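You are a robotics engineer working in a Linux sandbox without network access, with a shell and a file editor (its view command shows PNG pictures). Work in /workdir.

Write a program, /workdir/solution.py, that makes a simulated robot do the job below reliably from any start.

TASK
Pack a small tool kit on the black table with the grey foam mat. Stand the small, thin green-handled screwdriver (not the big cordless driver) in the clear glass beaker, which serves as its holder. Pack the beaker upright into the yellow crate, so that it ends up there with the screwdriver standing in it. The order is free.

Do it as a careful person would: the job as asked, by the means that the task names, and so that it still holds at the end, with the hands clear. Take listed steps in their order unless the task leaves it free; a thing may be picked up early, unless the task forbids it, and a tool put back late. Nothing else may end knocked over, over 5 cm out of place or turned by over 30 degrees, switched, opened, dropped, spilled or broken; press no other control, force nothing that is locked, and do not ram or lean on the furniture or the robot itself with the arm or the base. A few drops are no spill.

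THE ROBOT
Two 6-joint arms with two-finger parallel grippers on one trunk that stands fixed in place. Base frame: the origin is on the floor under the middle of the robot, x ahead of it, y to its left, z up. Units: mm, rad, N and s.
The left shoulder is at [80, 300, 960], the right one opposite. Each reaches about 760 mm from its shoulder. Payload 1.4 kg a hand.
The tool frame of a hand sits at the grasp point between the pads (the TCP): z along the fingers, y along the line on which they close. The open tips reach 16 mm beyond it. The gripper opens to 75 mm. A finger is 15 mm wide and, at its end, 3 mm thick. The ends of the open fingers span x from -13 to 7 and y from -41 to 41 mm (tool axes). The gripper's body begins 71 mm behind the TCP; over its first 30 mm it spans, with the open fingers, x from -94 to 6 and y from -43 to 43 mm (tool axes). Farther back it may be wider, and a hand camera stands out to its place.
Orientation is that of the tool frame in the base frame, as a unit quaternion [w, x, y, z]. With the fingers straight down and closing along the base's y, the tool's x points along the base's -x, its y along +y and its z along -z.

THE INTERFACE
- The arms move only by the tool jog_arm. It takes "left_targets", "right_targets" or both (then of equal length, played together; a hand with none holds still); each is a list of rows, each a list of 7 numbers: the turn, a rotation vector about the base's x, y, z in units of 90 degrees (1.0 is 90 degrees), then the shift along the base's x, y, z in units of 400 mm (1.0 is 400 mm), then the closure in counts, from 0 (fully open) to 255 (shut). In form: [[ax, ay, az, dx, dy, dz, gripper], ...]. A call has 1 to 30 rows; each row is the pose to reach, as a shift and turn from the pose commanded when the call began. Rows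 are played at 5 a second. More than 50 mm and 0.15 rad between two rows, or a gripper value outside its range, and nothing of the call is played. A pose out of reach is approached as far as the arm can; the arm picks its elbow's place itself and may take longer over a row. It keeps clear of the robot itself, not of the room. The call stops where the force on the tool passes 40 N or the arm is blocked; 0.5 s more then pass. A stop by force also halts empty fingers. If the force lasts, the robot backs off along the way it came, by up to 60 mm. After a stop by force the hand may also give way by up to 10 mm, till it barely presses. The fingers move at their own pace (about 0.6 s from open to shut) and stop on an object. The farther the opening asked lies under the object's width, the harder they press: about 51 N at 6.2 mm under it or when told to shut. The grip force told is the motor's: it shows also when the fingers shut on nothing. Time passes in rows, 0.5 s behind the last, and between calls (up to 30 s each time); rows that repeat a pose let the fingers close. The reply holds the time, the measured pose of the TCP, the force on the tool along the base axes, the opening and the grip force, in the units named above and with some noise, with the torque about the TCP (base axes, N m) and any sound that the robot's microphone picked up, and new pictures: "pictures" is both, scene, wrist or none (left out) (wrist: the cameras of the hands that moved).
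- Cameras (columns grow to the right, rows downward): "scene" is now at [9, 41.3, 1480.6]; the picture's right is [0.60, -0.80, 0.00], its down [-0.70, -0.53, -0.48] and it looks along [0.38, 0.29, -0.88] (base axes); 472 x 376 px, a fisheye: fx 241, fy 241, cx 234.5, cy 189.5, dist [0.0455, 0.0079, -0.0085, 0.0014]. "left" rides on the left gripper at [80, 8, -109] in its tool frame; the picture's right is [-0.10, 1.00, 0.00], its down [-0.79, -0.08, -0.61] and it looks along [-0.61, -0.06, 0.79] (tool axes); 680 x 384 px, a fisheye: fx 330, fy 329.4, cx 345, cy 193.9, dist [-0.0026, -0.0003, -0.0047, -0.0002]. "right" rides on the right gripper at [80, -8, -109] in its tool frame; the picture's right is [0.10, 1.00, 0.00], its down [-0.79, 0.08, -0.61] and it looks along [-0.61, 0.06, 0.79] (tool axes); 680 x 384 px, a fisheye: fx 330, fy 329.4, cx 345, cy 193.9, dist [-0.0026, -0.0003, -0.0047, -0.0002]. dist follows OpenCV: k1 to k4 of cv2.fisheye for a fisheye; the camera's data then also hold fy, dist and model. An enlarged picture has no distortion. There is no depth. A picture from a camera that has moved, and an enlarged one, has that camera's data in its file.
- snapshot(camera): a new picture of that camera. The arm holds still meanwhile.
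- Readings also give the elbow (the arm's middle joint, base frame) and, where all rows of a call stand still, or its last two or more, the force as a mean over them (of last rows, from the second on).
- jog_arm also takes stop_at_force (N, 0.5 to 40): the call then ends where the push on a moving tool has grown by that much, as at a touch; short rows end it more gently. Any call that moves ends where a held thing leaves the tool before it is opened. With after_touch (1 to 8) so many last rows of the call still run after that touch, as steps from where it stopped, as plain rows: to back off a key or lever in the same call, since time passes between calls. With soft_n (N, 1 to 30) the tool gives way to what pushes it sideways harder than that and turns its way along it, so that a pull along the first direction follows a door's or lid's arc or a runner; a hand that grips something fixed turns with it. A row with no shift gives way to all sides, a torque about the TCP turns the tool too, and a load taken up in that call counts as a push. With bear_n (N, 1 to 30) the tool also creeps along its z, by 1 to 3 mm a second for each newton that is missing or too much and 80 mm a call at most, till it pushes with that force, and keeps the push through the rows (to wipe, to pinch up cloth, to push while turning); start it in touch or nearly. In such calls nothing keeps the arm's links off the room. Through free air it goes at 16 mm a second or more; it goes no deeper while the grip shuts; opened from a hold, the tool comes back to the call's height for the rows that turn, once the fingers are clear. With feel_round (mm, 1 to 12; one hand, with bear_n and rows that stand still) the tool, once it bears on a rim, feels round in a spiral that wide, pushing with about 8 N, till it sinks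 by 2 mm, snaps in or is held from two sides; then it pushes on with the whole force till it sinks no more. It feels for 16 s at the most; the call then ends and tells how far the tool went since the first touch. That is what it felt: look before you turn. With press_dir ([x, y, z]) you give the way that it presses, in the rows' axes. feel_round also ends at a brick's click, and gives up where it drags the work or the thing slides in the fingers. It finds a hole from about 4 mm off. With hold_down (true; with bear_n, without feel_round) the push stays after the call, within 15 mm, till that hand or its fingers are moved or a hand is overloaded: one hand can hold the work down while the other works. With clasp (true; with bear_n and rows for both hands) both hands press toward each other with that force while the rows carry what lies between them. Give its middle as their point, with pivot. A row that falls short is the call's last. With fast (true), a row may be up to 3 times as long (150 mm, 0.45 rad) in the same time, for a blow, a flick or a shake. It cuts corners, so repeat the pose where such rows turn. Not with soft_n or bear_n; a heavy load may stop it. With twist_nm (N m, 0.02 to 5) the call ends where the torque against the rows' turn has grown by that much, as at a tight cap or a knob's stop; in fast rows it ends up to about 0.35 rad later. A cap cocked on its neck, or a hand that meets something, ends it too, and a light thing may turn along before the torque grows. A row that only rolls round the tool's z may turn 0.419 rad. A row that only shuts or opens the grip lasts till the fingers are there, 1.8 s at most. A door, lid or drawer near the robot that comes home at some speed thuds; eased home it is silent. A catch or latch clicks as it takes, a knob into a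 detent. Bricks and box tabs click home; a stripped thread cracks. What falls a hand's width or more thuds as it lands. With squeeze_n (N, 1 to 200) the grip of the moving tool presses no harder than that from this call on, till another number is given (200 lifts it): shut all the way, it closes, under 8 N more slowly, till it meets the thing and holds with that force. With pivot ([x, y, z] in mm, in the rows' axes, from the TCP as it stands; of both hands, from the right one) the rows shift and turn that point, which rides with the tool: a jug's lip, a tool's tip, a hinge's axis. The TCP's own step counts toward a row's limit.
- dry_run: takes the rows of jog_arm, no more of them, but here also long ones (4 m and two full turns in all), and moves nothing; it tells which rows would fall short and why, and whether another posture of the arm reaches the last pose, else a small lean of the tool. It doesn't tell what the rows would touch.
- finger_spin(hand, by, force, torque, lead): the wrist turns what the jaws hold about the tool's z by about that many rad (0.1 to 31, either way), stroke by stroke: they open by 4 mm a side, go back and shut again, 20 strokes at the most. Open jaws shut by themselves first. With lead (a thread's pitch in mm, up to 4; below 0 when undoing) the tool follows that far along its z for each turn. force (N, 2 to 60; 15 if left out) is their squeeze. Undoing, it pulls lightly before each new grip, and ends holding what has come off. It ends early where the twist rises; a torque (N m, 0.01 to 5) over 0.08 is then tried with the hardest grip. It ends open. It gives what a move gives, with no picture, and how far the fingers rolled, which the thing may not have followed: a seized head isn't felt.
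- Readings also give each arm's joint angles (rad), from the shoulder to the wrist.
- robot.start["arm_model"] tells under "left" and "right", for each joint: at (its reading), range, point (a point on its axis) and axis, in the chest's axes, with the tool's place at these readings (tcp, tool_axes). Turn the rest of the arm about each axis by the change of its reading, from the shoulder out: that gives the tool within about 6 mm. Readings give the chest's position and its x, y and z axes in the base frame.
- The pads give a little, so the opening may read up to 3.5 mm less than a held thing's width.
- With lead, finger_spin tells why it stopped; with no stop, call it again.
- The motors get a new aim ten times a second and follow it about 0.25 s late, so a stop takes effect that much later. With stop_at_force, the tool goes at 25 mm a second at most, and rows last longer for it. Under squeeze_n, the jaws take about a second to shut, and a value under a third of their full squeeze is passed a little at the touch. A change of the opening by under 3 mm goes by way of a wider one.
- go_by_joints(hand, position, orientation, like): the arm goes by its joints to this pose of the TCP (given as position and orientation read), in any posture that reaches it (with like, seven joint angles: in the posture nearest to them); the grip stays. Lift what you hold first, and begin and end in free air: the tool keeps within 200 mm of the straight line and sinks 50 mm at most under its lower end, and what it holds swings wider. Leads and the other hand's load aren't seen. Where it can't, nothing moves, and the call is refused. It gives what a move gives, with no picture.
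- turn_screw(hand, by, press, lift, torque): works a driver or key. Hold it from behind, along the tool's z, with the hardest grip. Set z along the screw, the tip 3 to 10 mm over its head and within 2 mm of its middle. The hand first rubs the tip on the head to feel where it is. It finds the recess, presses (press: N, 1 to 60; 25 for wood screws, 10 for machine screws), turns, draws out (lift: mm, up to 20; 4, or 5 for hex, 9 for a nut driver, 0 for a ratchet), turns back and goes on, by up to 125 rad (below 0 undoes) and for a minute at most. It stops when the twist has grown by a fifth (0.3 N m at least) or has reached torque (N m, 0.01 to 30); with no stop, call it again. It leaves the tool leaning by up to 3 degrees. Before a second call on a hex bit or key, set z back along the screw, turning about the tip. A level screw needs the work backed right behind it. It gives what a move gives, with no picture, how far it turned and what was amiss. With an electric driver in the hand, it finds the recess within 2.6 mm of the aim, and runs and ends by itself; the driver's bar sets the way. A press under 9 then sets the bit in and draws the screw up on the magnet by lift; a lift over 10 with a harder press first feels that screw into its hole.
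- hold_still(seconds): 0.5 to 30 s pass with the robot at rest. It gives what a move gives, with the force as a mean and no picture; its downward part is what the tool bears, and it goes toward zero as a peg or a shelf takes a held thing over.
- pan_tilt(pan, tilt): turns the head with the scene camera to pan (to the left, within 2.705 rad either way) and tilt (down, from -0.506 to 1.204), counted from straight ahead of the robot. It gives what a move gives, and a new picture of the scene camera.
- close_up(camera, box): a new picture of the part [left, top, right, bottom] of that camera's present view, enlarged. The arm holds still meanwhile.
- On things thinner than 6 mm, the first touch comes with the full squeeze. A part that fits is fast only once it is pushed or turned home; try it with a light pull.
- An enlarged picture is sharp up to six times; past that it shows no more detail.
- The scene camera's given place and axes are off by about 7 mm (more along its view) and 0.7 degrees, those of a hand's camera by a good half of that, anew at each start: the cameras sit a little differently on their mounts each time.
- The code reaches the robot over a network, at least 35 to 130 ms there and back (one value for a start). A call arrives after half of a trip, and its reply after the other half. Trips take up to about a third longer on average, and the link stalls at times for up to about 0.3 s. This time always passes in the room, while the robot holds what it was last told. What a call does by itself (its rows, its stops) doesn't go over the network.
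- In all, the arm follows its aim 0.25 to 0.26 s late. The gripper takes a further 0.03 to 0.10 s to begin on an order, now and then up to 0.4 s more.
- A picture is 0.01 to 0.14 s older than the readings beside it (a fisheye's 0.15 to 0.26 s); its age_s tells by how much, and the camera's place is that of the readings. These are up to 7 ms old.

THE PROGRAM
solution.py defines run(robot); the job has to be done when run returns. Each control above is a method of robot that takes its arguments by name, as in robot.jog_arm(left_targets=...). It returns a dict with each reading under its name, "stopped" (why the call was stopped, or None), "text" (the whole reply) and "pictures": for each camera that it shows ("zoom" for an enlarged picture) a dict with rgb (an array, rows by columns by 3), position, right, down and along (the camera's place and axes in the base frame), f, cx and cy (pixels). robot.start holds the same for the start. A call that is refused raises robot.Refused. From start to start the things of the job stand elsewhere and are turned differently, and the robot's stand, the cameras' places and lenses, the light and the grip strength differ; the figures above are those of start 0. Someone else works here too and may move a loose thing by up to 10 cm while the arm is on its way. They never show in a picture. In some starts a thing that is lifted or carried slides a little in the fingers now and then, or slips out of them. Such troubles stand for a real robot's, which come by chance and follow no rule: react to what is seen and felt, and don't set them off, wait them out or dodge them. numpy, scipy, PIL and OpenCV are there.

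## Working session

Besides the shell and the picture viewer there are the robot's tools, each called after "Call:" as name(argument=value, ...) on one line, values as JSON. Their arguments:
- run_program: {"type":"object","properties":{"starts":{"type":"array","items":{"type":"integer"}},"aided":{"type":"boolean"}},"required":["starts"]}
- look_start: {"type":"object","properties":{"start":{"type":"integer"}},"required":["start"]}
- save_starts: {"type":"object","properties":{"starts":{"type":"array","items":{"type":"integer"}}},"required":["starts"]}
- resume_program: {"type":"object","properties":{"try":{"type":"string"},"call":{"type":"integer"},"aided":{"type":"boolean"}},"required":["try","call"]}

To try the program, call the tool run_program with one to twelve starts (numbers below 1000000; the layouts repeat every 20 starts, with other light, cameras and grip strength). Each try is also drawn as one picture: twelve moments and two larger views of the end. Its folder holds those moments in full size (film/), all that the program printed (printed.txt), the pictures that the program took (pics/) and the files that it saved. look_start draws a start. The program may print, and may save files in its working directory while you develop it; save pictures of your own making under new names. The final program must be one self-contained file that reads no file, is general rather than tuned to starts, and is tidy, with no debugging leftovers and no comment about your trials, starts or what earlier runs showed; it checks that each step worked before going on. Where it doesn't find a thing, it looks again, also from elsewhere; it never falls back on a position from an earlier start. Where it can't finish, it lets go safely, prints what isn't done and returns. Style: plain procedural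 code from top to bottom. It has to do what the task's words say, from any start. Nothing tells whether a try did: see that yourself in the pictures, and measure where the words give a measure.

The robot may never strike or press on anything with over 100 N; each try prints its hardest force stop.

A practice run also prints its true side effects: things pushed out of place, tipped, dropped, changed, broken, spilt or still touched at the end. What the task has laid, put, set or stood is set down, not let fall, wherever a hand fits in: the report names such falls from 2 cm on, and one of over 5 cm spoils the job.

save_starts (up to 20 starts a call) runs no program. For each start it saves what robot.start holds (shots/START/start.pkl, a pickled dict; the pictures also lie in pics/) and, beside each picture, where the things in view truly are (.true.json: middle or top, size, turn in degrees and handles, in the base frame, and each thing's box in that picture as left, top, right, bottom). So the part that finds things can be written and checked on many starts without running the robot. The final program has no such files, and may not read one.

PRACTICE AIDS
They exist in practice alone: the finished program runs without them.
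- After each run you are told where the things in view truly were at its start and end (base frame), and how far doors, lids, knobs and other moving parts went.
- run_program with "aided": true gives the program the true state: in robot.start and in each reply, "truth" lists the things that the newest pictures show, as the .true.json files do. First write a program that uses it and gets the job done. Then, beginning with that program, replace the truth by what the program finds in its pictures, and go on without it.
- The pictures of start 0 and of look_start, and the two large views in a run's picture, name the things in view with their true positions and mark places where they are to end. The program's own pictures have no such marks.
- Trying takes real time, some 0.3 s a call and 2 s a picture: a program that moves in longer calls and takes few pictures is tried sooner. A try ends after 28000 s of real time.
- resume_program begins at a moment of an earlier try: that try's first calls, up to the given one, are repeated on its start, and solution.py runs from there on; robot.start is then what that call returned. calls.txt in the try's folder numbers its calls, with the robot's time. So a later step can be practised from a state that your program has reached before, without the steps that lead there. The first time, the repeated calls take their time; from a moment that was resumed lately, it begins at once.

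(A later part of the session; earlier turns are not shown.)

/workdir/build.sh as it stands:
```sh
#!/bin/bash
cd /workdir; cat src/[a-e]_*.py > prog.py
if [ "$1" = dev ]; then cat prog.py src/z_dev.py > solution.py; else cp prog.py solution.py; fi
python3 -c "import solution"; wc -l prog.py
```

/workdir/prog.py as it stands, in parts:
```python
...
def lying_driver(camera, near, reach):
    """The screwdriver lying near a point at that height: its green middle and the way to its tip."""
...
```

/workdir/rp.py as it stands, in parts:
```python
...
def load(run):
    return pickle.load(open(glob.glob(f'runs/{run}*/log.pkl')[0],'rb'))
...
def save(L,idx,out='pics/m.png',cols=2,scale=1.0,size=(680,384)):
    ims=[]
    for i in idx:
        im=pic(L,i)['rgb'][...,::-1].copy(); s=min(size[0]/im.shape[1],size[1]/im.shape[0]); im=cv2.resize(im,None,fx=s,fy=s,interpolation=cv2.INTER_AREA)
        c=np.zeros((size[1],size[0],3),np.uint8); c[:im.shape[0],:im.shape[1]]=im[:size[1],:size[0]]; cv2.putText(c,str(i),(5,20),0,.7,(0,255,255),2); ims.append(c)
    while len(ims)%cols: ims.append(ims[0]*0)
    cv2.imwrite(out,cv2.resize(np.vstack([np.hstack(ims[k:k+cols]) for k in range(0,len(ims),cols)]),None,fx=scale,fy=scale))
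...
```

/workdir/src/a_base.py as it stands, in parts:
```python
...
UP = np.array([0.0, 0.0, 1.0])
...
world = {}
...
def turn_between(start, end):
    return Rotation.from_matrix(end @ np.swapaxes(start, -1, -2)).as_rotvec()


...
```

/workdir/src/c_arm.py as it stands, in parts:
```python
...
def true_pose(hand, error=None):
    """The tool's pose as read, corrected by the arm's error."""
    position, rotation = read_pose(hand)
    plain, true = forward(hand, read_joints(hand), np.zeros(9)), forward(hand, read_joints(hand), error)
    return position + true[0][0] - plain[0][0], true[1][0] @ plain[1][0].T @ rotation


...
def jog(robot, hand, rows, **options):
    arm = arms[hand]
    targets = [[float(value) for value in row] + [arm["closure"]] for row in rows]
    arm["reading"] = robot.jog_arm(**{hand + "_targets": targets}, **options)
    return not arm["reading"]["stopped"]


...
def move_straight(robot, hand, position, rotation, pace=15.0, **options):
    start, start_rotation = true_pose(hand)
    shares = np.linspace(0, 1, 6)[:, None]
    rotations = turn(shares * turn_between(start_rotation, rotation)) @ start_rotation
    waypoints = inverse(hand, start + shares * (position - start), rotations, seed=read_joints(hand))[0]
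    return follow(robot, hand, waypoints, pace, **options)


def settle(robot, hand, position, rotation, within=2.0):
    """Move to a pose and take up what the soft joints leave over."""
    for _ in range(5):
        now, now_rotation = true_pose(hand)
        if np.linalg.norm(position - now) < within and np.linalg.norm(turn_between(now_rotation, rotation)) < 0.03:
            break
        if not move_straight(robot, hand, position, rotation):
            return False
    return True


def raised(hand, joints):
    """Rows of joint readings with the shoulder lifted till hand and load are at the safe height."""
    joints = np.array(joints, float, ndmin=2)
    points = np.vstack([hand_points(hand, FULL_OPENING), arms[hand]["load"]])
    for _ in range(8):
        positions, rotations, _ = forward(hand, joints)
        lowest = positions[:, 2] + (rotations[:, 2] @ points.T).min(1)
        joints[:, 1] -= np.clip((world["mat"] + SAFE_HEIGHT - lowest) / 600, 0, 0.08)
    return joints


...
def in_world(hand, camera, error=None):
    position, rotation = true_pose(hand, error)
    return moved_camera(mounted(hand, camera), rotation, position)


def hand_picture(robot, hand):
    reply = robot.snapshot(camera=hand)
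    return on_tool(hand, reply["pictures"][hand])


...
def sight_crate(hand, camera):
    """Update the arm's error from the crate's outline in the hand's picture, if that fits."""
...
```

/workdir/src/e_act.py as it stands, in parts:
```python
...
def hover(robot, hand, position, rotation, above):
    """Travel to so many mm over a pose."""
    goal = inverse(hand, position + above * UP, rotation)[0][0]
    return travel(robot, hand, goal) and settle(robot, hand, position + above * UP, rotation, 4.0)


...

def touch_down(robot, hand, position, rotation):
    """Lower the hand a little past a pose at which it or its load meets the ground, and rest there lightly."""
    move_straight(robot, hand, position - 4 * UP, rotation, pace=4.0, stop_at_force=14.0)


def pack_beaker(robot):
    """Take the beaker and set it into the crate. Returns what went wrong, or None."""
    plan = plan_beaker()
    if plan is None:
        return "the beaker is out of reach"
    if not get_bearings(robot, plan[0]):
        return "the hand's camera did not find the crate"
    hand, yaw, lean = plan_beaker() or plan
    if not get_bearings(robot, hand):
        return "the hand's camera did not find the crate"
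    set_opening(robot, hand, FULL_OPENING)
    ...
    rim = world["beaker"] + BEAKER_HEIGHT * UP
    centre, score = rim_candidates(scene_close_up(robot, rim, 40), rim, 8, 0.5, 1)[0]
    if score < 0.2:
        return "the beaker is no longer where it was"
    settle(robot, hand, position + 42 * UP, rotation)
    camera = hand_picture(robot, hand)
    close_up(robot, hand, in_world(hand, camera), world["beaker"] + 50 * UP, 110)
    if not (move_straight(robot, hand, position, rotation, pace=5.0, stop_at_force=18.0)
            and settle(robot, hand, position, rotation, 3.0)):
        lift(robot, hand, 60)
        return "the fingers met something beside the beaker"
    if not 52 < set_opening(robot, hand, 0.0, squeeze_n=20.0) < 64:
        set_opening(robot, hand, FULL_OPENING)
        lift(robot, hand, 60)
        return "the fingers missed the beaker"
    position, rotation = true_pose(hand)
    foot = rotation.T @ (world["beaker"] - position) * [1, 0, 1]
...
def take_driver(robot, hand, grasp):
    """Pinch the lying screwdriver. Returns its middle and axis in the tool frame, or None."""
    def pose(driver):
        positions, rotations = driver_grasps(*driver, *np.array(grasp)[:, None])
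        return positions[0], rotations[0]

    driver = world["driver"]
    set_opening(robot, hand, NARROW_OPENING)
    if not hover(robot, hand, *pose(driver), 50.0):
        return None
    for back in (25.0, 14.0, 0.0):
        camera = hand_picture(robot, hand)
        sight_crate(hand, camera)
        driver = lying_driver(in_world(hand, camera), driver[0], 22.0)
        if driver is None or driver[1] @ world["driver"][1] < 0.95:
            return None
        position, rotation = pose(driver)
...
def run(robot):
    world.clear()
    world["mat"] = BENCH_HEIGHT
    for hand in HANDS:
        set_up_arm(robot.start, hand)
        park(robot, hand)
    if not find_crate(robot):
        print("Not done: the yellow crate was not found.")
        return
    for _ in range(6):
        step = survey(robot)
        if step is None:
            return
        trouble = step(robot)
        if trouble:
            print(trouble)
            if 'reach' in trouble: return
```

Call:
run_program(starts=[2], aided=true)

```text
start 2: the program ran to its end; ended at 182 s after 137 calls; force stops 0; side effects: none; picture: runs/007_start2/film.png
truly, at the start (base frame, mm): trim screwdriver middle [661.0, 225.0, 894.0], turned 164.0 degrees; glass beaker middle [603.0, -39.0, 925.0], turned 149.0 degrees; yellow crate top [610.0, 110.0, 892.0], turned 180.0 degrees; red tag middle [504.0, -170.0, 881.0], its own corners [[546.0, -145.0, 880.0], [461.0, -145.0, 880.0], [461.0, -195.0, 880.0], [546.0, -195.0, 880.0]], 100% lying open; square sensor board middle [570.0, 290.0, 890.0], turned 180.0 degrees; video transmitter board middle [622.0, 281.0, 890.0], turned -100.0 degrees; cordless driver middle [589.0, -168.0, 908.0], turned 4.0 degrees; yellow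 crate middle [610.0, 110.0, 923.0], turned 180.0 degrees; medium heat sink middle [706.0, 275.0, 892.0], turned 165.0 degrees; driver chuck middle [650.0, -111.0, 908.0], turned to 0.0 degrees (shut 0.0, open 360.0); foam insert middle [634.0, 527.0, 910.0], turned -168.0 degrees; open foam box middle [206.0, 578.0, 926.0], turned -179.0 degrees; large motor middle [739.0, -208.0, 919.0], turned -150.0 degrees; tied wire coil middle [775.0, 323.0, 894.0], turned -100.0 degrees; hardware bag middle [772.0, 228.0, 897.0], turned -177.0 degrees; long camera bracket middle [738.0, 133.0, 901.0], turned -130.0 degrees
truly, at the end (base frame, mm): trim screwdriver middle [661.0, 225.0, 894.0], turned 164.0 degrees; glass beaker middle [609.0, 105.0, 930.0], turned -173.0 degrees; medium heat sink middle [706.0, 275.0, 892.0], turned 165.0 degrees; video transmitter board middle [622.0, 281.0, 890.0], turned -100.0 degrees; hardware bag middle [772.0, 228.0, 897.0], turned -177.0 degrees; square sensor board middle [570.0, 290.0, 890.0], turned 180.0 degrees; long camera bracket middle [738.0, 133.0, 901.0], turned -130.0 degrees; yellow crate middle [610.0, 110.0, 923.0], turned 180.0 degrees; tied wire coil middle [775.0, 323.0, 894.0], turned -100.0 degrees; short camera bracket middle [833.0, 290.0, 901.0], turned -140.0 degrees; tape roll middle [816.0, 118.0, 895.0], turned 180.0 degrees; grey foam mat middle [784.0, 81.0, 884.0], turned 180.0 degrees; long heat sink middle [696.0, 30.0, 892.0], turned -120.0 degrees; tiny camera bracket middle [835.0, 332.0, 901.0], turned 180.0 degrees; telemetry unit middle [779.0, 10.0, 953.0], turned -172.0 degrees; hardware bag middle [862.0, 379.0, 897.0], turned 180.0 degrees
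truly, parts that move: driver chuck turns from 0 (shut) to 360 (open) degrees: 0 at the start, 0 to 0 on the way, 0 at the end; driver trigger slides from 0 (shut) to 6 (open) mm: -0 at the start, -0 to -0 on the way, -0 at the end
the fingers did not get the screwdriver
the fingers did not get the screwdriver
the fingers did not get the screwdriver
the fingers did not get the screwdriver
the fingers did not get the screwdriver
```

```bash
cd /workdir && awk '/stand_driver\(/{n++} n==1' runs/007_start2/trace.txt | cut -c1-200 | head -24; python3 rp.py 007_start2 2 $(awk '/stand_driver\(/{n++} n==1' runs/007_start2/trace.txt | grep snapshot | head -1 | sed 's/.*#\([0-9]*\) .*/\1/') 22 23 29 33 39
```

```text
  59.3 stand_driver() => the fingers did not get the screwdriver [3.4s]
  59.3   plan_driver() => (left,(1.00,0.73,-0.10,-6.00),([509.2,181.6,874.2],[0.31,0.95,0.],0.21)) [2.6s]
  59.3     plan_put_down(left,(1.00,0.73,-0.10,-6.00),([1.,1.,1.,1.,1.,1.],[-0.84,-0.73,-0.63,-0.52,-0.42,-0.31],[0.29,4.88,2.96,4.69,3.52,2.49])) => (4.69,[509.2,181.6,874.2],[0.31,0.95,0.],0.21) [2.
  59.3   get_bearings(,left) => True
  59.3   take_driver(,left,(1.00,0.73,-0.10,-6.00)) => None
  66.5     #53 jog l n=3 d=[0.,0.,0.] -> [217.6,295.6,999.9] F=[1.4, 0.4, 0.5] w=27.3 g=0.0  
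  66.5     travel(,left,[0.06,1.04,0.51,0.91,1.35,-0.05]) => True
  71.8       #54 jog l n=24 d=[443.3,-73.,-61.] -> [655.2,221.6,943.6] F=[-4.0, 0.4, -0.8] w=27.3 g=0.1  
  71.8     settle(,left,[659.6,219.,939.6],<(3, 3)>,4.00) => True
  73.0       #55 jog l n=3 d=[4.42,-2.54,-4.03] -> [659.3,220.2,942.7] F=[-4.4, 0.6, -0.2] w=27.3 g=0.1  
  73.0     #56 snapshot left ['taken']
  73.0     sight_crate(left,{..}) => False err [ 0.4  0.3  0.3 -2.5  1.  -1.4] [-12.1  -7.6  -6.9] tcp [-3.6 -8.3 -7.7]
  73.0     lying_driver({..},[668.5,215.1,882.2],22.00) => ([668.4,214.6,882.2],[-0.95,0.3,0.])
  73.0     settle(,left,[659.7,218.9,914.6],<(3, 3)>) => True
  74.7       #57 jog l n=4 d=[0.7,-1.3,-27.8] -> [660.9,216.2,911.7] F=[-7.1, -0.6, 0.1] w=27.3 g=0.1  
  75.8       #58 jog l n=3 d=[-1.23,2.67,2.85] -> [660.8,217.4,912.2] F=[-2.1, -0.3, -0.1] w=27.3 g=0.1  
  77.0       #59 jog l n=3 d=[-1.13,1.46,2.36] -> [658.5,218.2,906.8] F=[3.8, -0.5, 0.7] w=27.3 g=0.1  
  78.1       #60 jog l n=3 d=[1.2,0.8,7.7] -> [658.6,218.5,913.] F=[-2.7, 0.2, -2.7] w=27.3 g=0.1  
  78.1     #61 snapshot left ['taken']
  78.1     sight_crate(left,{..}) => True err [ 0.9 -0.2  0.2 -2.   1.8 -1.2] [ -8.1  -7.6 -11.9] tcp [ -1.  -11.8  -8. ]
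  78.1     lying_driver({..},[668.4,214.6,882.2],22.00) => ([674.8,214.7,882.2],[-0.95,0.31,0.])
  78.1     settle(,left,[666.1,219.,903.6],<(3, 3)>) => True
  79.6       #62 jog l n=3 d=[4.6,4.,-9.5] -> [666.9,219.1,910.9] F=[0.3, -1.8, 1.1] w=27.3 g=0.1  
  80.8       #63 jog l n=3 d=[-0.9,-0.1,-7.1] -> [666.9,220.6,909.7] F=[-3.0, -0.4, -0.3] w=27.3 g=0.1  Traceback (most recent call last):
  File "/workdir/rp.py", line 25, in <module>
    L=load(sys.argv[1]); save(L,[int(a) for a in sys.argv[3:]],cols=int(sys.argv[2]))
                         ~~~~^^^^^^^^^^^^^^^^^^^^^^^^^^^^^^^^^^^^^^^^^^^^^^^^^^^^^^^^
  File "/workdir/rp.py", line 20, in save
    im=pic(L,i)['rgb'][...,::-1].copy(); s=min(size[0]/im.shape[1],size[1]/im.shape[0]); im=cv2.resize(im,None,fx=s,fy=s,interpolation=cv2.INTER_AREA)
       ~~~^^^^^
  File "/workdir/rp.py", line 16, in pic
    p=L[i][3]['pictures']; return p[list(p)[0]]
                                    ~~~~~~~^^^
IndexError: list index out of range
```

View /workdir/pics/m.png

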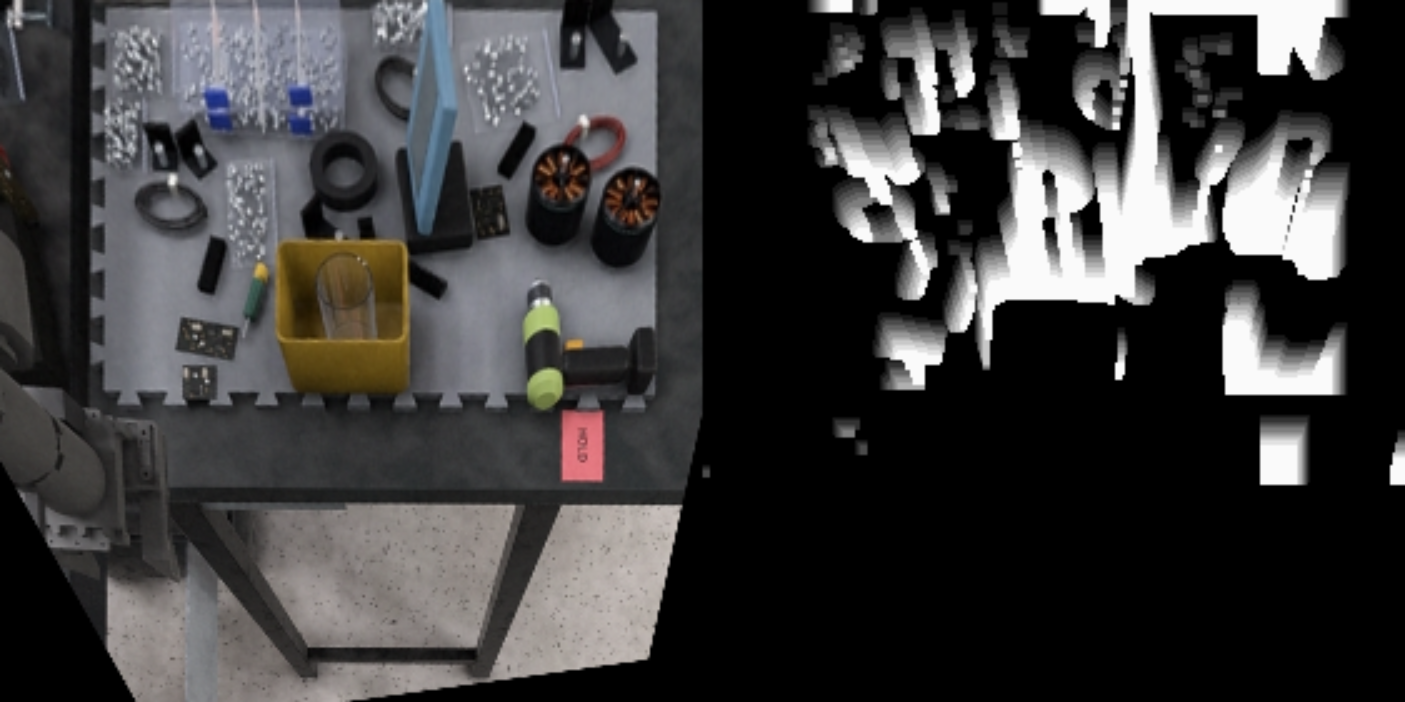

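```bash
cd /workdir && awk '/stand_driver\(/{n++} n==1' runs/007_start2/trace.txt | cut -c1-200 | sed -n 25,34p; grep -E "snapshot|close_up left" runs/007_start2/trace.txt | head -14 | cut -c1-40 | tr -s ' ' | tr '\n' ';'; python3 rp.py 007_start2 2 $(grep -E "snapshot|close_up left" runs/007_start2/trace.txt | sed 's/.*#\([0-9]*\) .*/\1/' | sed -n '4p;6p;7p;9,12p' )
```

```text
  81.9       #64 jog l n=3 d=[-0.89,-1.62,-6.02] -> [666.3,219.5,904.1] F=[-7.1, -0.3, -1.0] w=27.3 g=0.1  
  81.9     #65 snapshot left ['taken']
  81.9     sight_crate(left,{..}) => True err [ 0.8 -0.2  0.1 -2.2  2.  -0.9] [ -9.2  -8.1 -11.8] tcp [ -1.2 -11.1  -7.7]
  81.9     lying_driver({..},[674.8,214.7,882.2],22.00) => None
  81.9 survey() => stand_driver
  81.9   park(,left) => None
  81.9     travel(,left,[0.,-0.25,2.1,1.3,1.57,-0.]) => True
  87.7       #66 jog l n=25 d=[-451.9,68.1,86.4] -> [217.8,293.7,982.8] F=[1.7, -0.6, 2.0] w=27.3 g=0.1  
  87.7   park(,right) => None
  87.7   refind_crate() => True [613.  101.1 875.7] -0.4
 16.7 #14 snapshot left ['taken']; 19.5 #17 snapshot left ['taken']; 25.5 #22 snapshot left ['taken']; 25.5 #23 close_up left ; 30.5 #29 snapshot left ['taken']; 30.5 #30 close_up left ; 40.4 #37 snapshot left ['taken']; 43.8 #39 snapshot left ['taken']; 48.4 #43 snapshot left ['taken']; 73.0 #56 snapshot left ['taken']; 78.1 #61 snapshot left ['taken']; 81.9 #65 snapshot left ['taken']; 103.8 #79 snapshot left ['taken']; 120.5 #89 snapshot left ['taken'];
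```

View /workdir/pics/m.png

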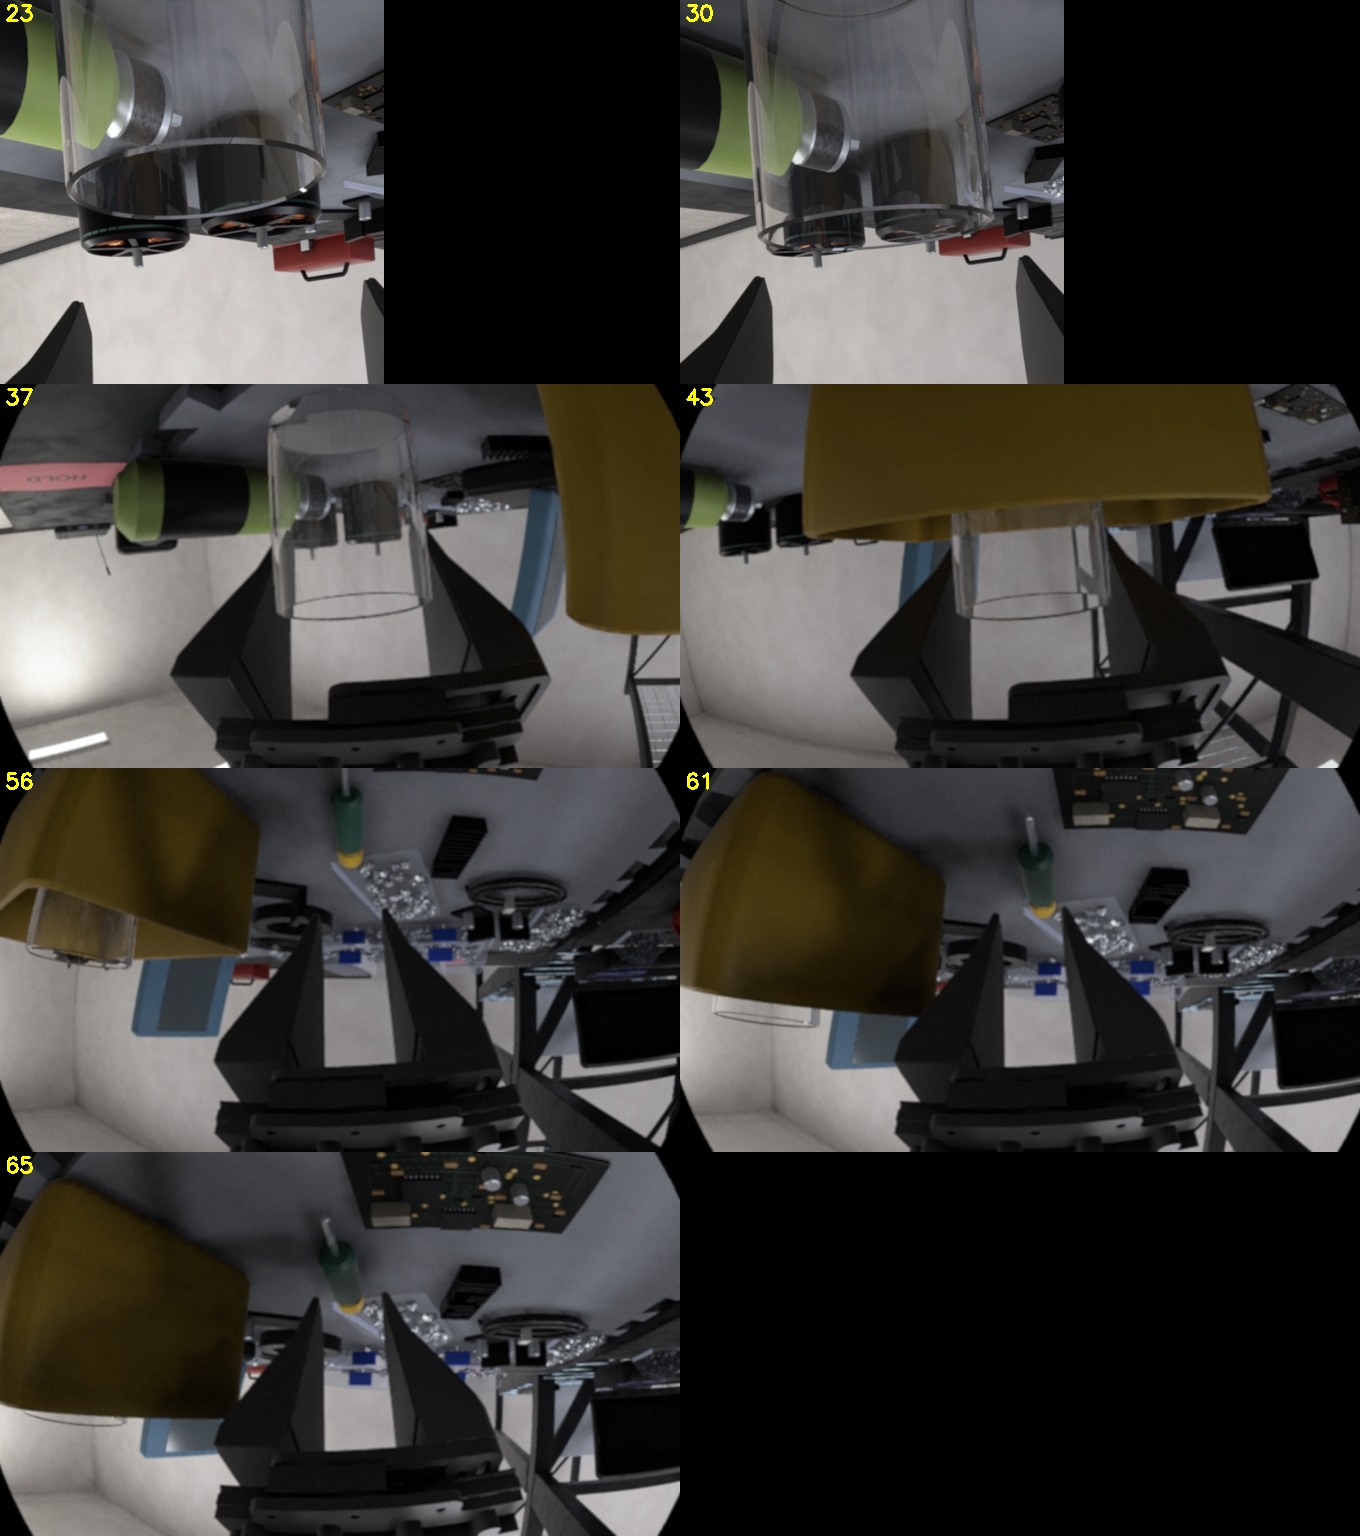

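```bash
cd /workdir && python3 - <<'E'
p='src/e_act.py'; s=open(p).read()
a=s.index('def touch_down'); b=s.index('def pack_beaker')
s=s[:a]+'''def touch_down(robot, hand, position, rotation):
    """Lower the hand to a pose at which it or its load meets the ground, and on in short steps till it rests.

    Returns how far above that pose it came to rest."""
    stopped = not move_straight(robot, hand, position + 3 * UP, rotation, pace=5.0, stop_at_force=20.0)
    height = true_pose(hand)[0][2] - position[2]
    for _ in range(0 if stopped else 8):
        stopped = not jog(robot, hand, np.outer([0.5, 1, 1], [0, 0, 0, 0, 0, -3.5 / 400]))
        before, height = height, true_pose(hand)[0][2] - position[2]
        if stopped or before - height < 1.2 or height < -9:
            break
    return height


'''+s[b:]
a=s.index('    if not hover(robot, hand, *pose(driver), 50.0):'); b=s.index('    touch_down(robot, hand, position, rotation)\n    hand_picture')
s=s[:a]+'''    if not hover(robot, hand, *pose(driver), 42.0):
        return None
    camera = hand_picture(robot, hand)
    sight_crate(hand, camera)
    driver = lying_driver(in_world(hand, camera), driver[0], 22.0)
    if driver is None or driver[1] @ world["driver"][1] < 0.95:
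        return None
    position, rotation = pose(driver)
    if not settle(robot, hand, position + 24 * UP, rotation):
        return None
'''+s[b:]
s=s.replace("if 'reach' in trouble: return","return")
open(p,'w').write(s)
p='src/c_arm.py'; s=open(p).read()
a=s.index('def settle'); b=s.index('def raised')
s=s[:a]+'''def settle(robot, hand, position, rotation, within=1.5):
    """Move to a pose and take up what the soft joints leave over, most closely between the fingers."""
    for _ in range(5):
        now, now_rotation = true_pose(hand)
        miss = position - now
        if abs(miss @ rotation[:, 1]) < within and np.hypot(*miss[:2]) < 2.5 * within and abs(miss[2]) < 7 \\
                and np.linalg.norm(turn_between(now_rotation, rotation)) < 0.04:
            break
        if not move_straight(robot, hand, position, rotation):
            return False
    return True


'''+s[b:]
open(p,'w').write(s)
p='src/e_act.py'; s=open(p).read()
s=s.replace("rotation, 4.0)","rotation, 3.0)").replace("position, rotation, 3.0)","position, rotation, 2.5)")
open(p,'w').write(s)
E
./build.sh dev; cat > tr.sh <<'E'
#!/bin/bash
# tr.sh run from-pattern nlines
grep -vE "park\(|travel\(|close_up|snapshot|get_bear" runs/$1*/trace.txt | awk "/$2/{n=1} n" | head -${3:-60} | sed 's/<(3, 3)>//; s/{..},*//; s/  */ /g' | cut -c1-170
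E
chmod +x tr.sh
```

```text
1121 prog.py
```

Call:
run_program(starts=[2], aided=true)

```text
start 2: the program ran to its end; ended at 137 s after 102 calls; force stops 0; side effects: none; picture: runs/008_start2/film.png
truly, at the start (base frame, mm): trim screwdriver middle [661.0, 225.0, 894.0], turned 164.0 degrees; glass beaker middle [603.0, -39.0, 925.0], turned 149.0 degrees; yellow crate top [610.0, 110.0, 892.0], turned 180.0 degrees; red tag middle [504.0, -170.0, 881.0], its own corners [[546.0, -145.0, 880.0], [461.0, -145.0, 880.0], [461.0, -195.0, 880.0], [546.0, -195.0, 880.0]], 100% lying open; square sensor board middle [570.0, 290.0, 890.0], turned 180.0 degrees; video transmitter board middle [622.0, 281.0, 890.0], turned -100.0 degrees; cordless driver middle [589.0, -168.0, 908.0], turned 4.0 degrees; yellow crate middle [610.0, 110.0, 923.0], turned 180.0 degrees; medium heat sink middle [706.0, 275.0, 892.0], turned 165.0 degrees; driver chuck middle [650.0, -111.0, 908.0], turned to 0.0 degrees (shut 0.0, open 360.0); foam insert middle [634.0, 527.0, 910.0], turned -168.0 degrees; open foam box middle [206.0, 578.0, 926.0], turned -179.0 degrees; large motor middle [739.0, -208.0, 919.0], turned -150.0 degrees; tied wire coil middle [775.0, 323.0, 894.0], turned -100.0 degrees; hardware bag middle [772.0, 228.0, 897.0], turned -177.0 degrees; long camera bracket middle [738.0, 133.0, 901.0], turned -130.0 degrees
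truly, at the end (base frame, mm): trim screwdriver middle [625.0, 99.0, 943.0], turned 155.0 degrees; glass beaker middle [615.0, 104.0, 930.0], turned -173.0 degrees; open foam box middle [206.0, 578.0, 926.0], turned -179.0 degrees; open sleeve box middle [85.0, 557.0, 924.0], turned -148.0 degrees; red tag middle [504.0, -170.0, 881.0], its own corners [[546.0, -145.0, 880.0], [461.0, -145.0, 880.0], [461.0, -195.0, 880.0], [546.0, -195.0, 880.0]], 100% lying open; square sensor board middle [570.0, 290.0, 890.0], turned 180.0 degrees; cordless driver middle [589.0, -168.0, 908.0], turned 4.0 degrees; video transmitter board middle [622.0, 281.0, 890.0], turned -100.0 degrees; yellow crate middle [610.0, 110.0, 923.0], turned 180.0 degrees
truly, parts that move: driver chuck turns from 0 (shut) to 360 (open) degrees: 0 at the start, 0 to 0 on the way, 0 at the end; driver trigger slides from 0 (shut) to 6 (open) mm: -0 at the start, -0 to -0 on the way, -0 at the end
```

```bash
cd /workdir; ./tr.sh 008 stand_driver 100
```

```text
 50.8 survey() => stand_driver
 56.2 #44 jog l n=24 d=[-410.9,188.8,19.5] -> [217.5,297.2,999.3] F=[4.1, 0.0, 3.0] w=75.0 g=0.0 
 56.2 refind_crate() => True [613.1 101.2 875.8] -0.4
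 56.2 map_table() => None edge [549.1 101.3 875.8] yaw -0 strip 94.0 sides [-359.8 306.1]
 56.2 find_beaker() => [617.6,95.2,879.8]
 56.2 rim_candidates([613.1,101.2,954.8],42,0.50,1) => (([617.6,95.2,954.8],0.91))
 56.2 driver_stands_in_beaker() => False
 56.2 find_driver(,) => ([668.3,215.2,882.3],[-0.97,0.25,0.])
 56.2 lying_driver([668.2,214.9,882.3],25) => ([668.3,215.2,882.3],[-0.97,0.25,0.])
 56.2 stand_driver() => None [3.4s]
 56.2 plan_driver() => (left,(1.00,0.73,-0.21,-6.00),([509.3,181.6,874.3],[0.31,0.95,0.],0.21)) [2.8s]
 56.2 plan_put_down(left,(1.00,0.73,-0.21,-6.00),([1.,1.,1.,1.,1.,1.],[-0.84,-0.73,-0.63,-0.52,-0.42,-0.31],[0.29,4.88,2.95,4.69,3.49,2.49])) => (4.69,[509.3,181.6,874.3]
 56.2 take_driver(,left,(1.00,0.73,-0.21,-6.00)) => ([0.7,-0.,10.1],[0.73,-0.,-0.68])
 63.7 #50 jog l n=3 d=[0.,0.,0.] -> [217.3,296.6,999.2] F=[1.3, -0.1, 1.3] w=27.3 g=0.1 
 69.0 #51 jog l n=24 d=[443.8,-72.3,-67.4] -> [656.1,223.3,935.9] F=[-5.4, 0.5, -0.5] w=27.3 g=0.1 
 69.0 settle(,left,[659.7,220.4,931.5],,3.00) => True
 69.0 sight_crate(left,) => False err [ 0.4 0.4 0.4 -2.5 1.1 -1.4] [-12. -7.4 -6.6] tcp [-3.4 -8. -8.9]
 69.0 lying_driver([668.3,215.2,882.3],22.00) => ([665.6,215.7,882.3],[-0.95,0.3,0.])
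 69.0 settle(,left,[657.3,221.3,913.5],) => True
 70.8 #53 jog l n=4 d=[1.5,-2.,-22.3] -> [657.7,219.9,912.7] F=[-4.4, 0.3, -0.7] w=27.3 g=0.1 
 70.8 touch_down(,left,[657.3,221.3,889.5],) => 5.29
 72.8 #54 jog l n=7 d=[-0.1,1.4,-20.2] -> [658.3,220.5,894.8] F=[-6.2, -0.5, -0.2] w=27.3 g=0.1 
 73.9 #55 jog l n=3 d=[0.,0.,-3.5] -> [659.5,220.5,894.8] F=[5.1, 0.8, 3.9] w=27.1 g=0.1 
 76.5 #57 jog l n=3 d=[0.,0.,0.] -> [660.9,221.8,893.8] F=[-7.0, -0.5, 0.8] w=12.6 g=18.8 
 77.9 #59 jog l n=4 d=[-0.4,0.,25.] -> [657.,219.8,911.4] F=[-7.0, -0.5, -1.4] w=12.4 g=27.1 
 77.9 lay_driver(,left,([0.7,-0.,10.1],[0.73,-0.,-0.68]),([509.3,181.6,874.3],[0.31,0.95,0.],0.21)) => None
 84.2 #61 jog l n=28 d=[-147.3,-31.2,-0.7] -> [511.2,189.6,910.] F=[0.5, 0.7, 1.1] w=12.4 g=25.9 
 84.2 settle(,left,[509.7,188.1,902.1],,3.00) => True
 85.3 #62 jog l n=3 d=[-1.4,-1.4,-7.8] -> [509.7,189.1,902.] F=[-0.5, 0.0, 0.5] w=12.4 g=25.5 
 85.3 touch_down(,left,[509.7,188.1,882.1],) => 5.20
 87.1 #64 jog l n=6 d=[0.2,-1.,-16.9] -> [510.1,187.7,887.6] F=[1.4, 0.9, 1.5] w=12.4 g=26.3 
 88.3 #65 jog l n=3 d=[0.,0.,-3.5] -> [510.2,187.4,887.3] F=[1.8, 0.7, 4.4] w=12.4 g=26.1 
 88.3 let_go(,left) => None
 89.6 #66 jog l n=3 d=[0.,0.,0.] -> [512.9,186.4,887.5] F=[4.0, 0.7, 4.6] w=27.3 g=0.0 
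 91.4 #67 jog l n=6 d=[-0.6,0.,45.] -> [508.5,186.2,916.8] F=[-0.4, 1.2, -1.7] w=27.3 g=0.0 
 91.4 survey() => stand_driver
 97.8 #68 jog l n=29 d=[-296.2,104.8,66.3] -> [214.9,293.,993.6] F=[1.3, 0.8, 1.1] w=27.3 g=0.1 
 97.8 refind_crate() => True [613. 101.1 875.8] -0.4
 97.8 map_table() => None edge [549. 101.3 875.8] yaw -0 strip 94.0 sides [-359.8 306.1]
 97.8 find_beaker() => [617.5,95.6,879.8]
 97.8 rim_candidates([613.,101.1,954.8],42,0.50,1) => (([617.5,95.6,954.8],0.89))
 97.8 driver_stands_in_beaker() => False
 97.8 find_driver(,) => ([522.8,184.,874.3],[0.34,0.94,0.])
 97.8 lying_driver([523.4,184.4,874.3],25) => ([522.8,184.,874.3],[0.34,0.94,0.])
 97.8 stand_driver() => None [2.1s]
 97.8 plan_driver() => (left,(1.00,-0.52,0.10,24.00),None)
 97.8 take_driver(,left,(1.00,-0.52,0.10,24.00)) => ([16.4,0.,22.5],[0.86,0.,0.51])
 100.9 #74 jog l n=3 d=[0.,0.,0.] -> [214.8,293.,993.5] F=[1.2, -0.5, 1.7] w=27.3 g=0.1 
 106.7 #75 jog l n=26 d=[299.8,-124.7,-66.] -> [511.8,161.9,930.4] F=[-6.5, 3.8, 0.0] w=27.3 g=0.0 
 106.7 settle(,left,[512.3,160.1,927.1],,3.00) => True
 106.7 sight_crate(left,) => True err [ 0.6 0.2 -0.3 -2.8 1.5 -0.9] [-7.6 -8.8 -9.7] tcp [ 2.4 -16. -7.6]
 106.7 lying_driver([522.8,184.,874.3],22.00) => ([523.,183.,874.3],[0.31,0.95,0.])
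 106.7 settle(,left,[513.3,158.8,909.1],) => True
 108.3 #77 jog l n=4 d=[-5.3,0.3,-22.3] -> [514.,159.2,910.] F=[-0.5, 1.5, 1.2] w=27.3 g=0.0 
 108.3 touch_down(,left,[513.3,158.8,885.1],) => 1.76
 110.3 #78 jog l n=7 d=[-0.7,-0.4,-21.9] -> [513.2,158.2,889.7] F=[0.6, -0.6, 1.5] w=27.3 g=0.2 
 111.5 #79 jog l n=3 d=[0.,0.,-3.5] -> [513.4,157.9,887.] F=[-0.8, -0.1, 1.7] w=27.3 g=0.0 
 112.6 #80 jog l n=3 d=[0.,0.,-3.5] -> [513.4,158.1,886.8] F=[-4.5, 3.2, 1.1] w=27.3 g=0.0 
 114.6 #82 jog l n=3 d=[0.,0.,0.] -> [513.8,159.1,886.] F=[-0.9, 0.9, 3.0] w=13.0 g=23.4 
 116.0 #84 jog l n=4 d=[0.,-0.,25.] -> [512.5,159.9,900.4] F=[-2.8, 2.7, -1.4] w=13.0 g=22.7 
 116.0 insert_driver(,left,([16.4,0.,22.5],[0.86,0.,0.51])) => None
 122.1 #86 jog l n=27 d=[94.,-63.4,140.9] -> [604.2,98.3,1050.9] F=[2.8, -0.7, 2.1] w=13.0 g=23.5 
 122.1 sight_crate(left,) => True err [ 0.7 -0.1 -0.2 -1.8 1.5 -0.6] [ -6.3 -8.4 -13.1] tcp [ -1.5 -12.6 -5.3]
 123.8 #89 jog l n=9 d=[10.7,-0.1,-49.2] -> [604.7,97.4,1031.4] F=[0.1, 0.9, -0.5] w=13.0 g=23.2 stopped in row 3 (left hand): the force on the tool changed by as much as
 123.8 sight_crate(left,) => True err [ 0.7 -0.1 -0.2 -1.7 1.4 -0.9] [ -6.9 -8.1 -12.9] tcp [ -1.9 -12.1 -5. ]
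 123.8 settle(,left,[613.2,97.6,986.7],) => True
 125.7 #91 jog l n=6 d=[8.5,-0.2,-44.5] -> [611.7,96.7,993.4] F=[-7.4, 1.9, -2.7] w=13.0 g=22.9 
 128.1 #92 jog l n=9 d=[1.3,0.9,-31.7] -> [613.6,97.3,965.] F=[1.3, 0.1, 1.5] w=13.0 g=23.0 
 128.1 let_go(,left) => None
 129.6 #95 jog l n=3 d=[0.,0.,0.] -> [613.6,97.2,964.1] F=[-3.6, 0.8, -0.7] w=27.1 g=0.1 
 131.3 #96 jog l n=6 d=[0.3,-0.1,45.] -> [613.9,97.8,1008.2] F=[-3.8, 1.3, -1.8] w=27.1 g=0.0 
 131.3 survey() => None
 136.1 #98 jog l n=21 d=[-399.8,189.3,-15.9] -> [221.3,293.6,984.1] F=[1.6, -0.2, 2.6] w=27.1 g=0.0 
 136.1 refind_crate() => True [613.1 101.1 875.8] -0.4
 136.1 map_table() => None edge [549.1 101.3 875.8] yaw -0 strip 94.0 sides [-359.8 306. ]
 136.1 find_beaker() => [617.6,95.1,879.8]
 136.1 rim_candidates([613.1,101.1,954.8],42,0.50,1) => (([617.6,95.1,954.8],0.81))
 136.1 driver_stands_in_beaker() => True
```

View /workdir/runs/008_start2/film.png

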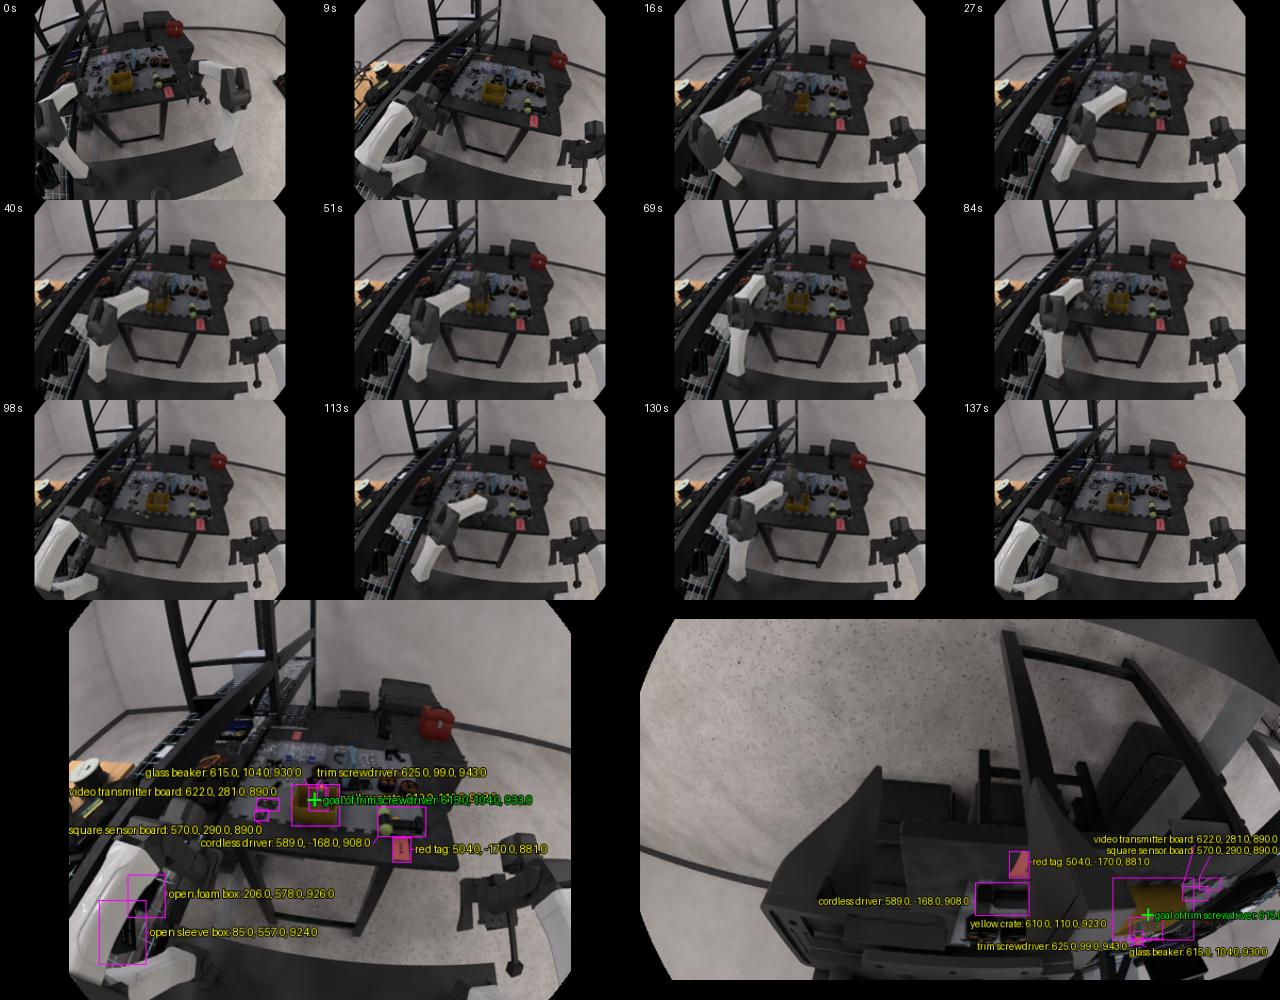

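```bash
cd /workdir && python3 - <<'E'
from rp import *
L=load('008'); save(L,[58,60,63,76,85,87,88,93,94,97,len(L)-1,len(L)-2],cols=3,size=(510,288))
E
```

```text
(no output)
```

View /workdir/pics/m.png

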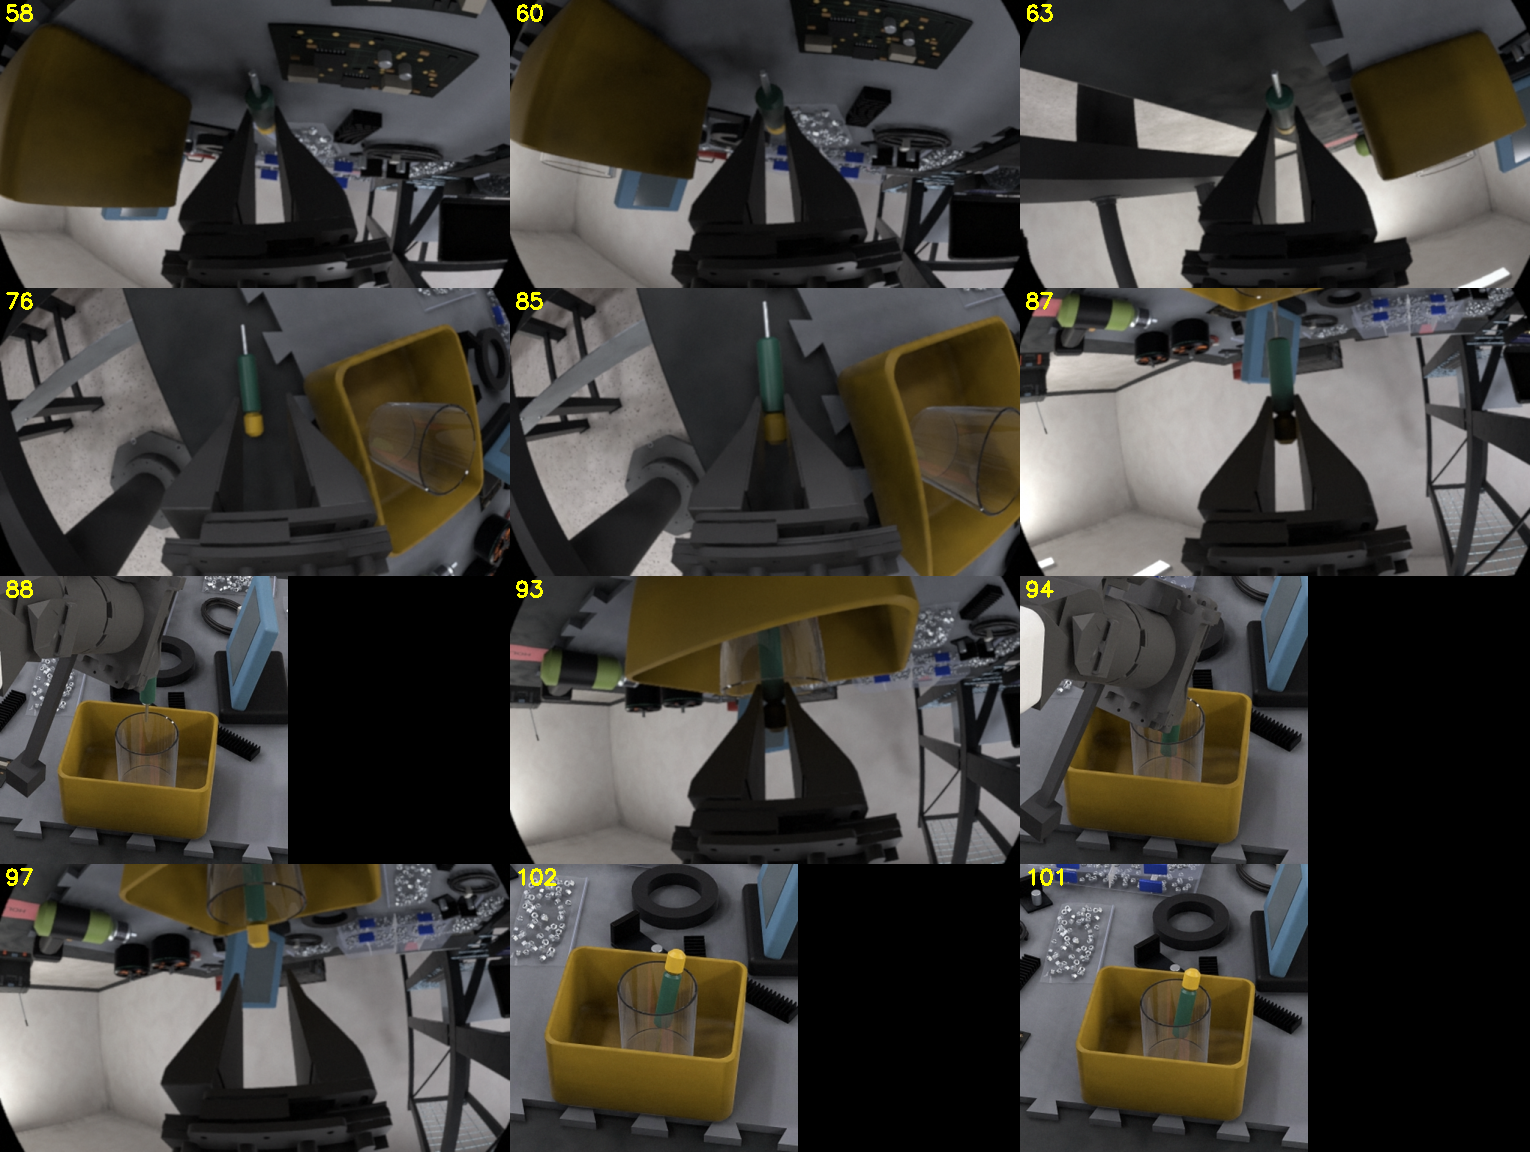

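```bash
cd /workdir && sed -i 's/^            print(trouble)\n            return//' src/e_act.py && python3 - <<'E'
p='src/e_act.py'; s=open(p).read()
s=s.replace("            print(trouble)\n            return","            print(trouble)\n            if 'reach' in trouble: return")
open(p,'w').write(s)
E
./build.sh dev; cat > tl.py <<'E'
"""timeline of true moves of the three things in a run"""
from rp import *
for run in sys.argv[1:]:
  for f in sorted(glob.glob(f'runs/{run}*/log.pkl')):
    L=pickle.load(open(f,'rb')); print(f); last={}
    for i,e in enumerate(L):
        for t in e[3].get('truth') or []:
            if t['name'] in ('trim screwdriver','glass beaker','yellow crate') and 'centre' in t:
                c=np.array(t['centre'])
                if t['name'] not in last or np.abs(c-last[t['name']]).max()>1.5:
                    if t['name'] in last: print('  ',i,'/'.join(e[1][-2:]),t['name'][-6:],c,t.get('yaw'))
                    last[t['name']]=c
E
python3 tl.py 008; python3 -c "
from rp import *
L=load('008'); print([t for t in L[-1][3]['truth'] if t['name']=='trim screwdriver'])"
```

```text
1121 prog.py
runs/008_start2/log.pkl
   31 pack_beaker/travel beaker [ 603.  105. 1021.] -173.0
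   34 pack_beaker beaker [608. 107. 965.] -173.0
   35 pack_beaker/settle beaker [609. 107. 954.] -173.0
   37 pack_beaker/touch_down beaker [612. 106. 938.] -173.0
   38 pack_beaker/touch_down beaker [612. 106. 935.] -173.0
   39 pack_beaker/touch_down beaker [611. 106. 931.] -173.0
   40 pack_beaker/touch_down beaker [613. 105. 930.] -173.0
   41 pack_beaker/touch_down beaker [615. 105. 930.] -173.0
   59 stand_driver/take_driver driver [656. 225. 911.] 164.0
   61 lay_driver/travel driver [517. 198. 910.] 73.0
   62 lay_driver/settle driver [516. 197. 901.] 73.0
   64 lay_driver/touch_down driver [516. 195. 887.] 73.0
   66 lay_driver/let_go driver [520. 194. 886.] 73.0
   84 stand_driver/take_driver driver [519. 195. 900.] 72.0
   86 insert_driver/travel driver [ 609.  102. 1031.] 105.0
   89 stand_driver/insert_driver driver [ 611.  103. 1015.] 137.0
   91 insert_driver/settle driver [616. 102. 976.] 155.0
   92 stand_driver/insert_driver driver [618. 102. 947.] 155.0
   95 insert_driver/let_go driver [625.  99. 943.] 155.0
[{'name': 'trim screwdriver', 'centre': [625.0, 99.0, 943.0], 'size': [88.0, 12.0, 14.0], 'yaw': 155.0, 'tilt': 74, 'foot_top_z': [898.0, 987.0]}]
```

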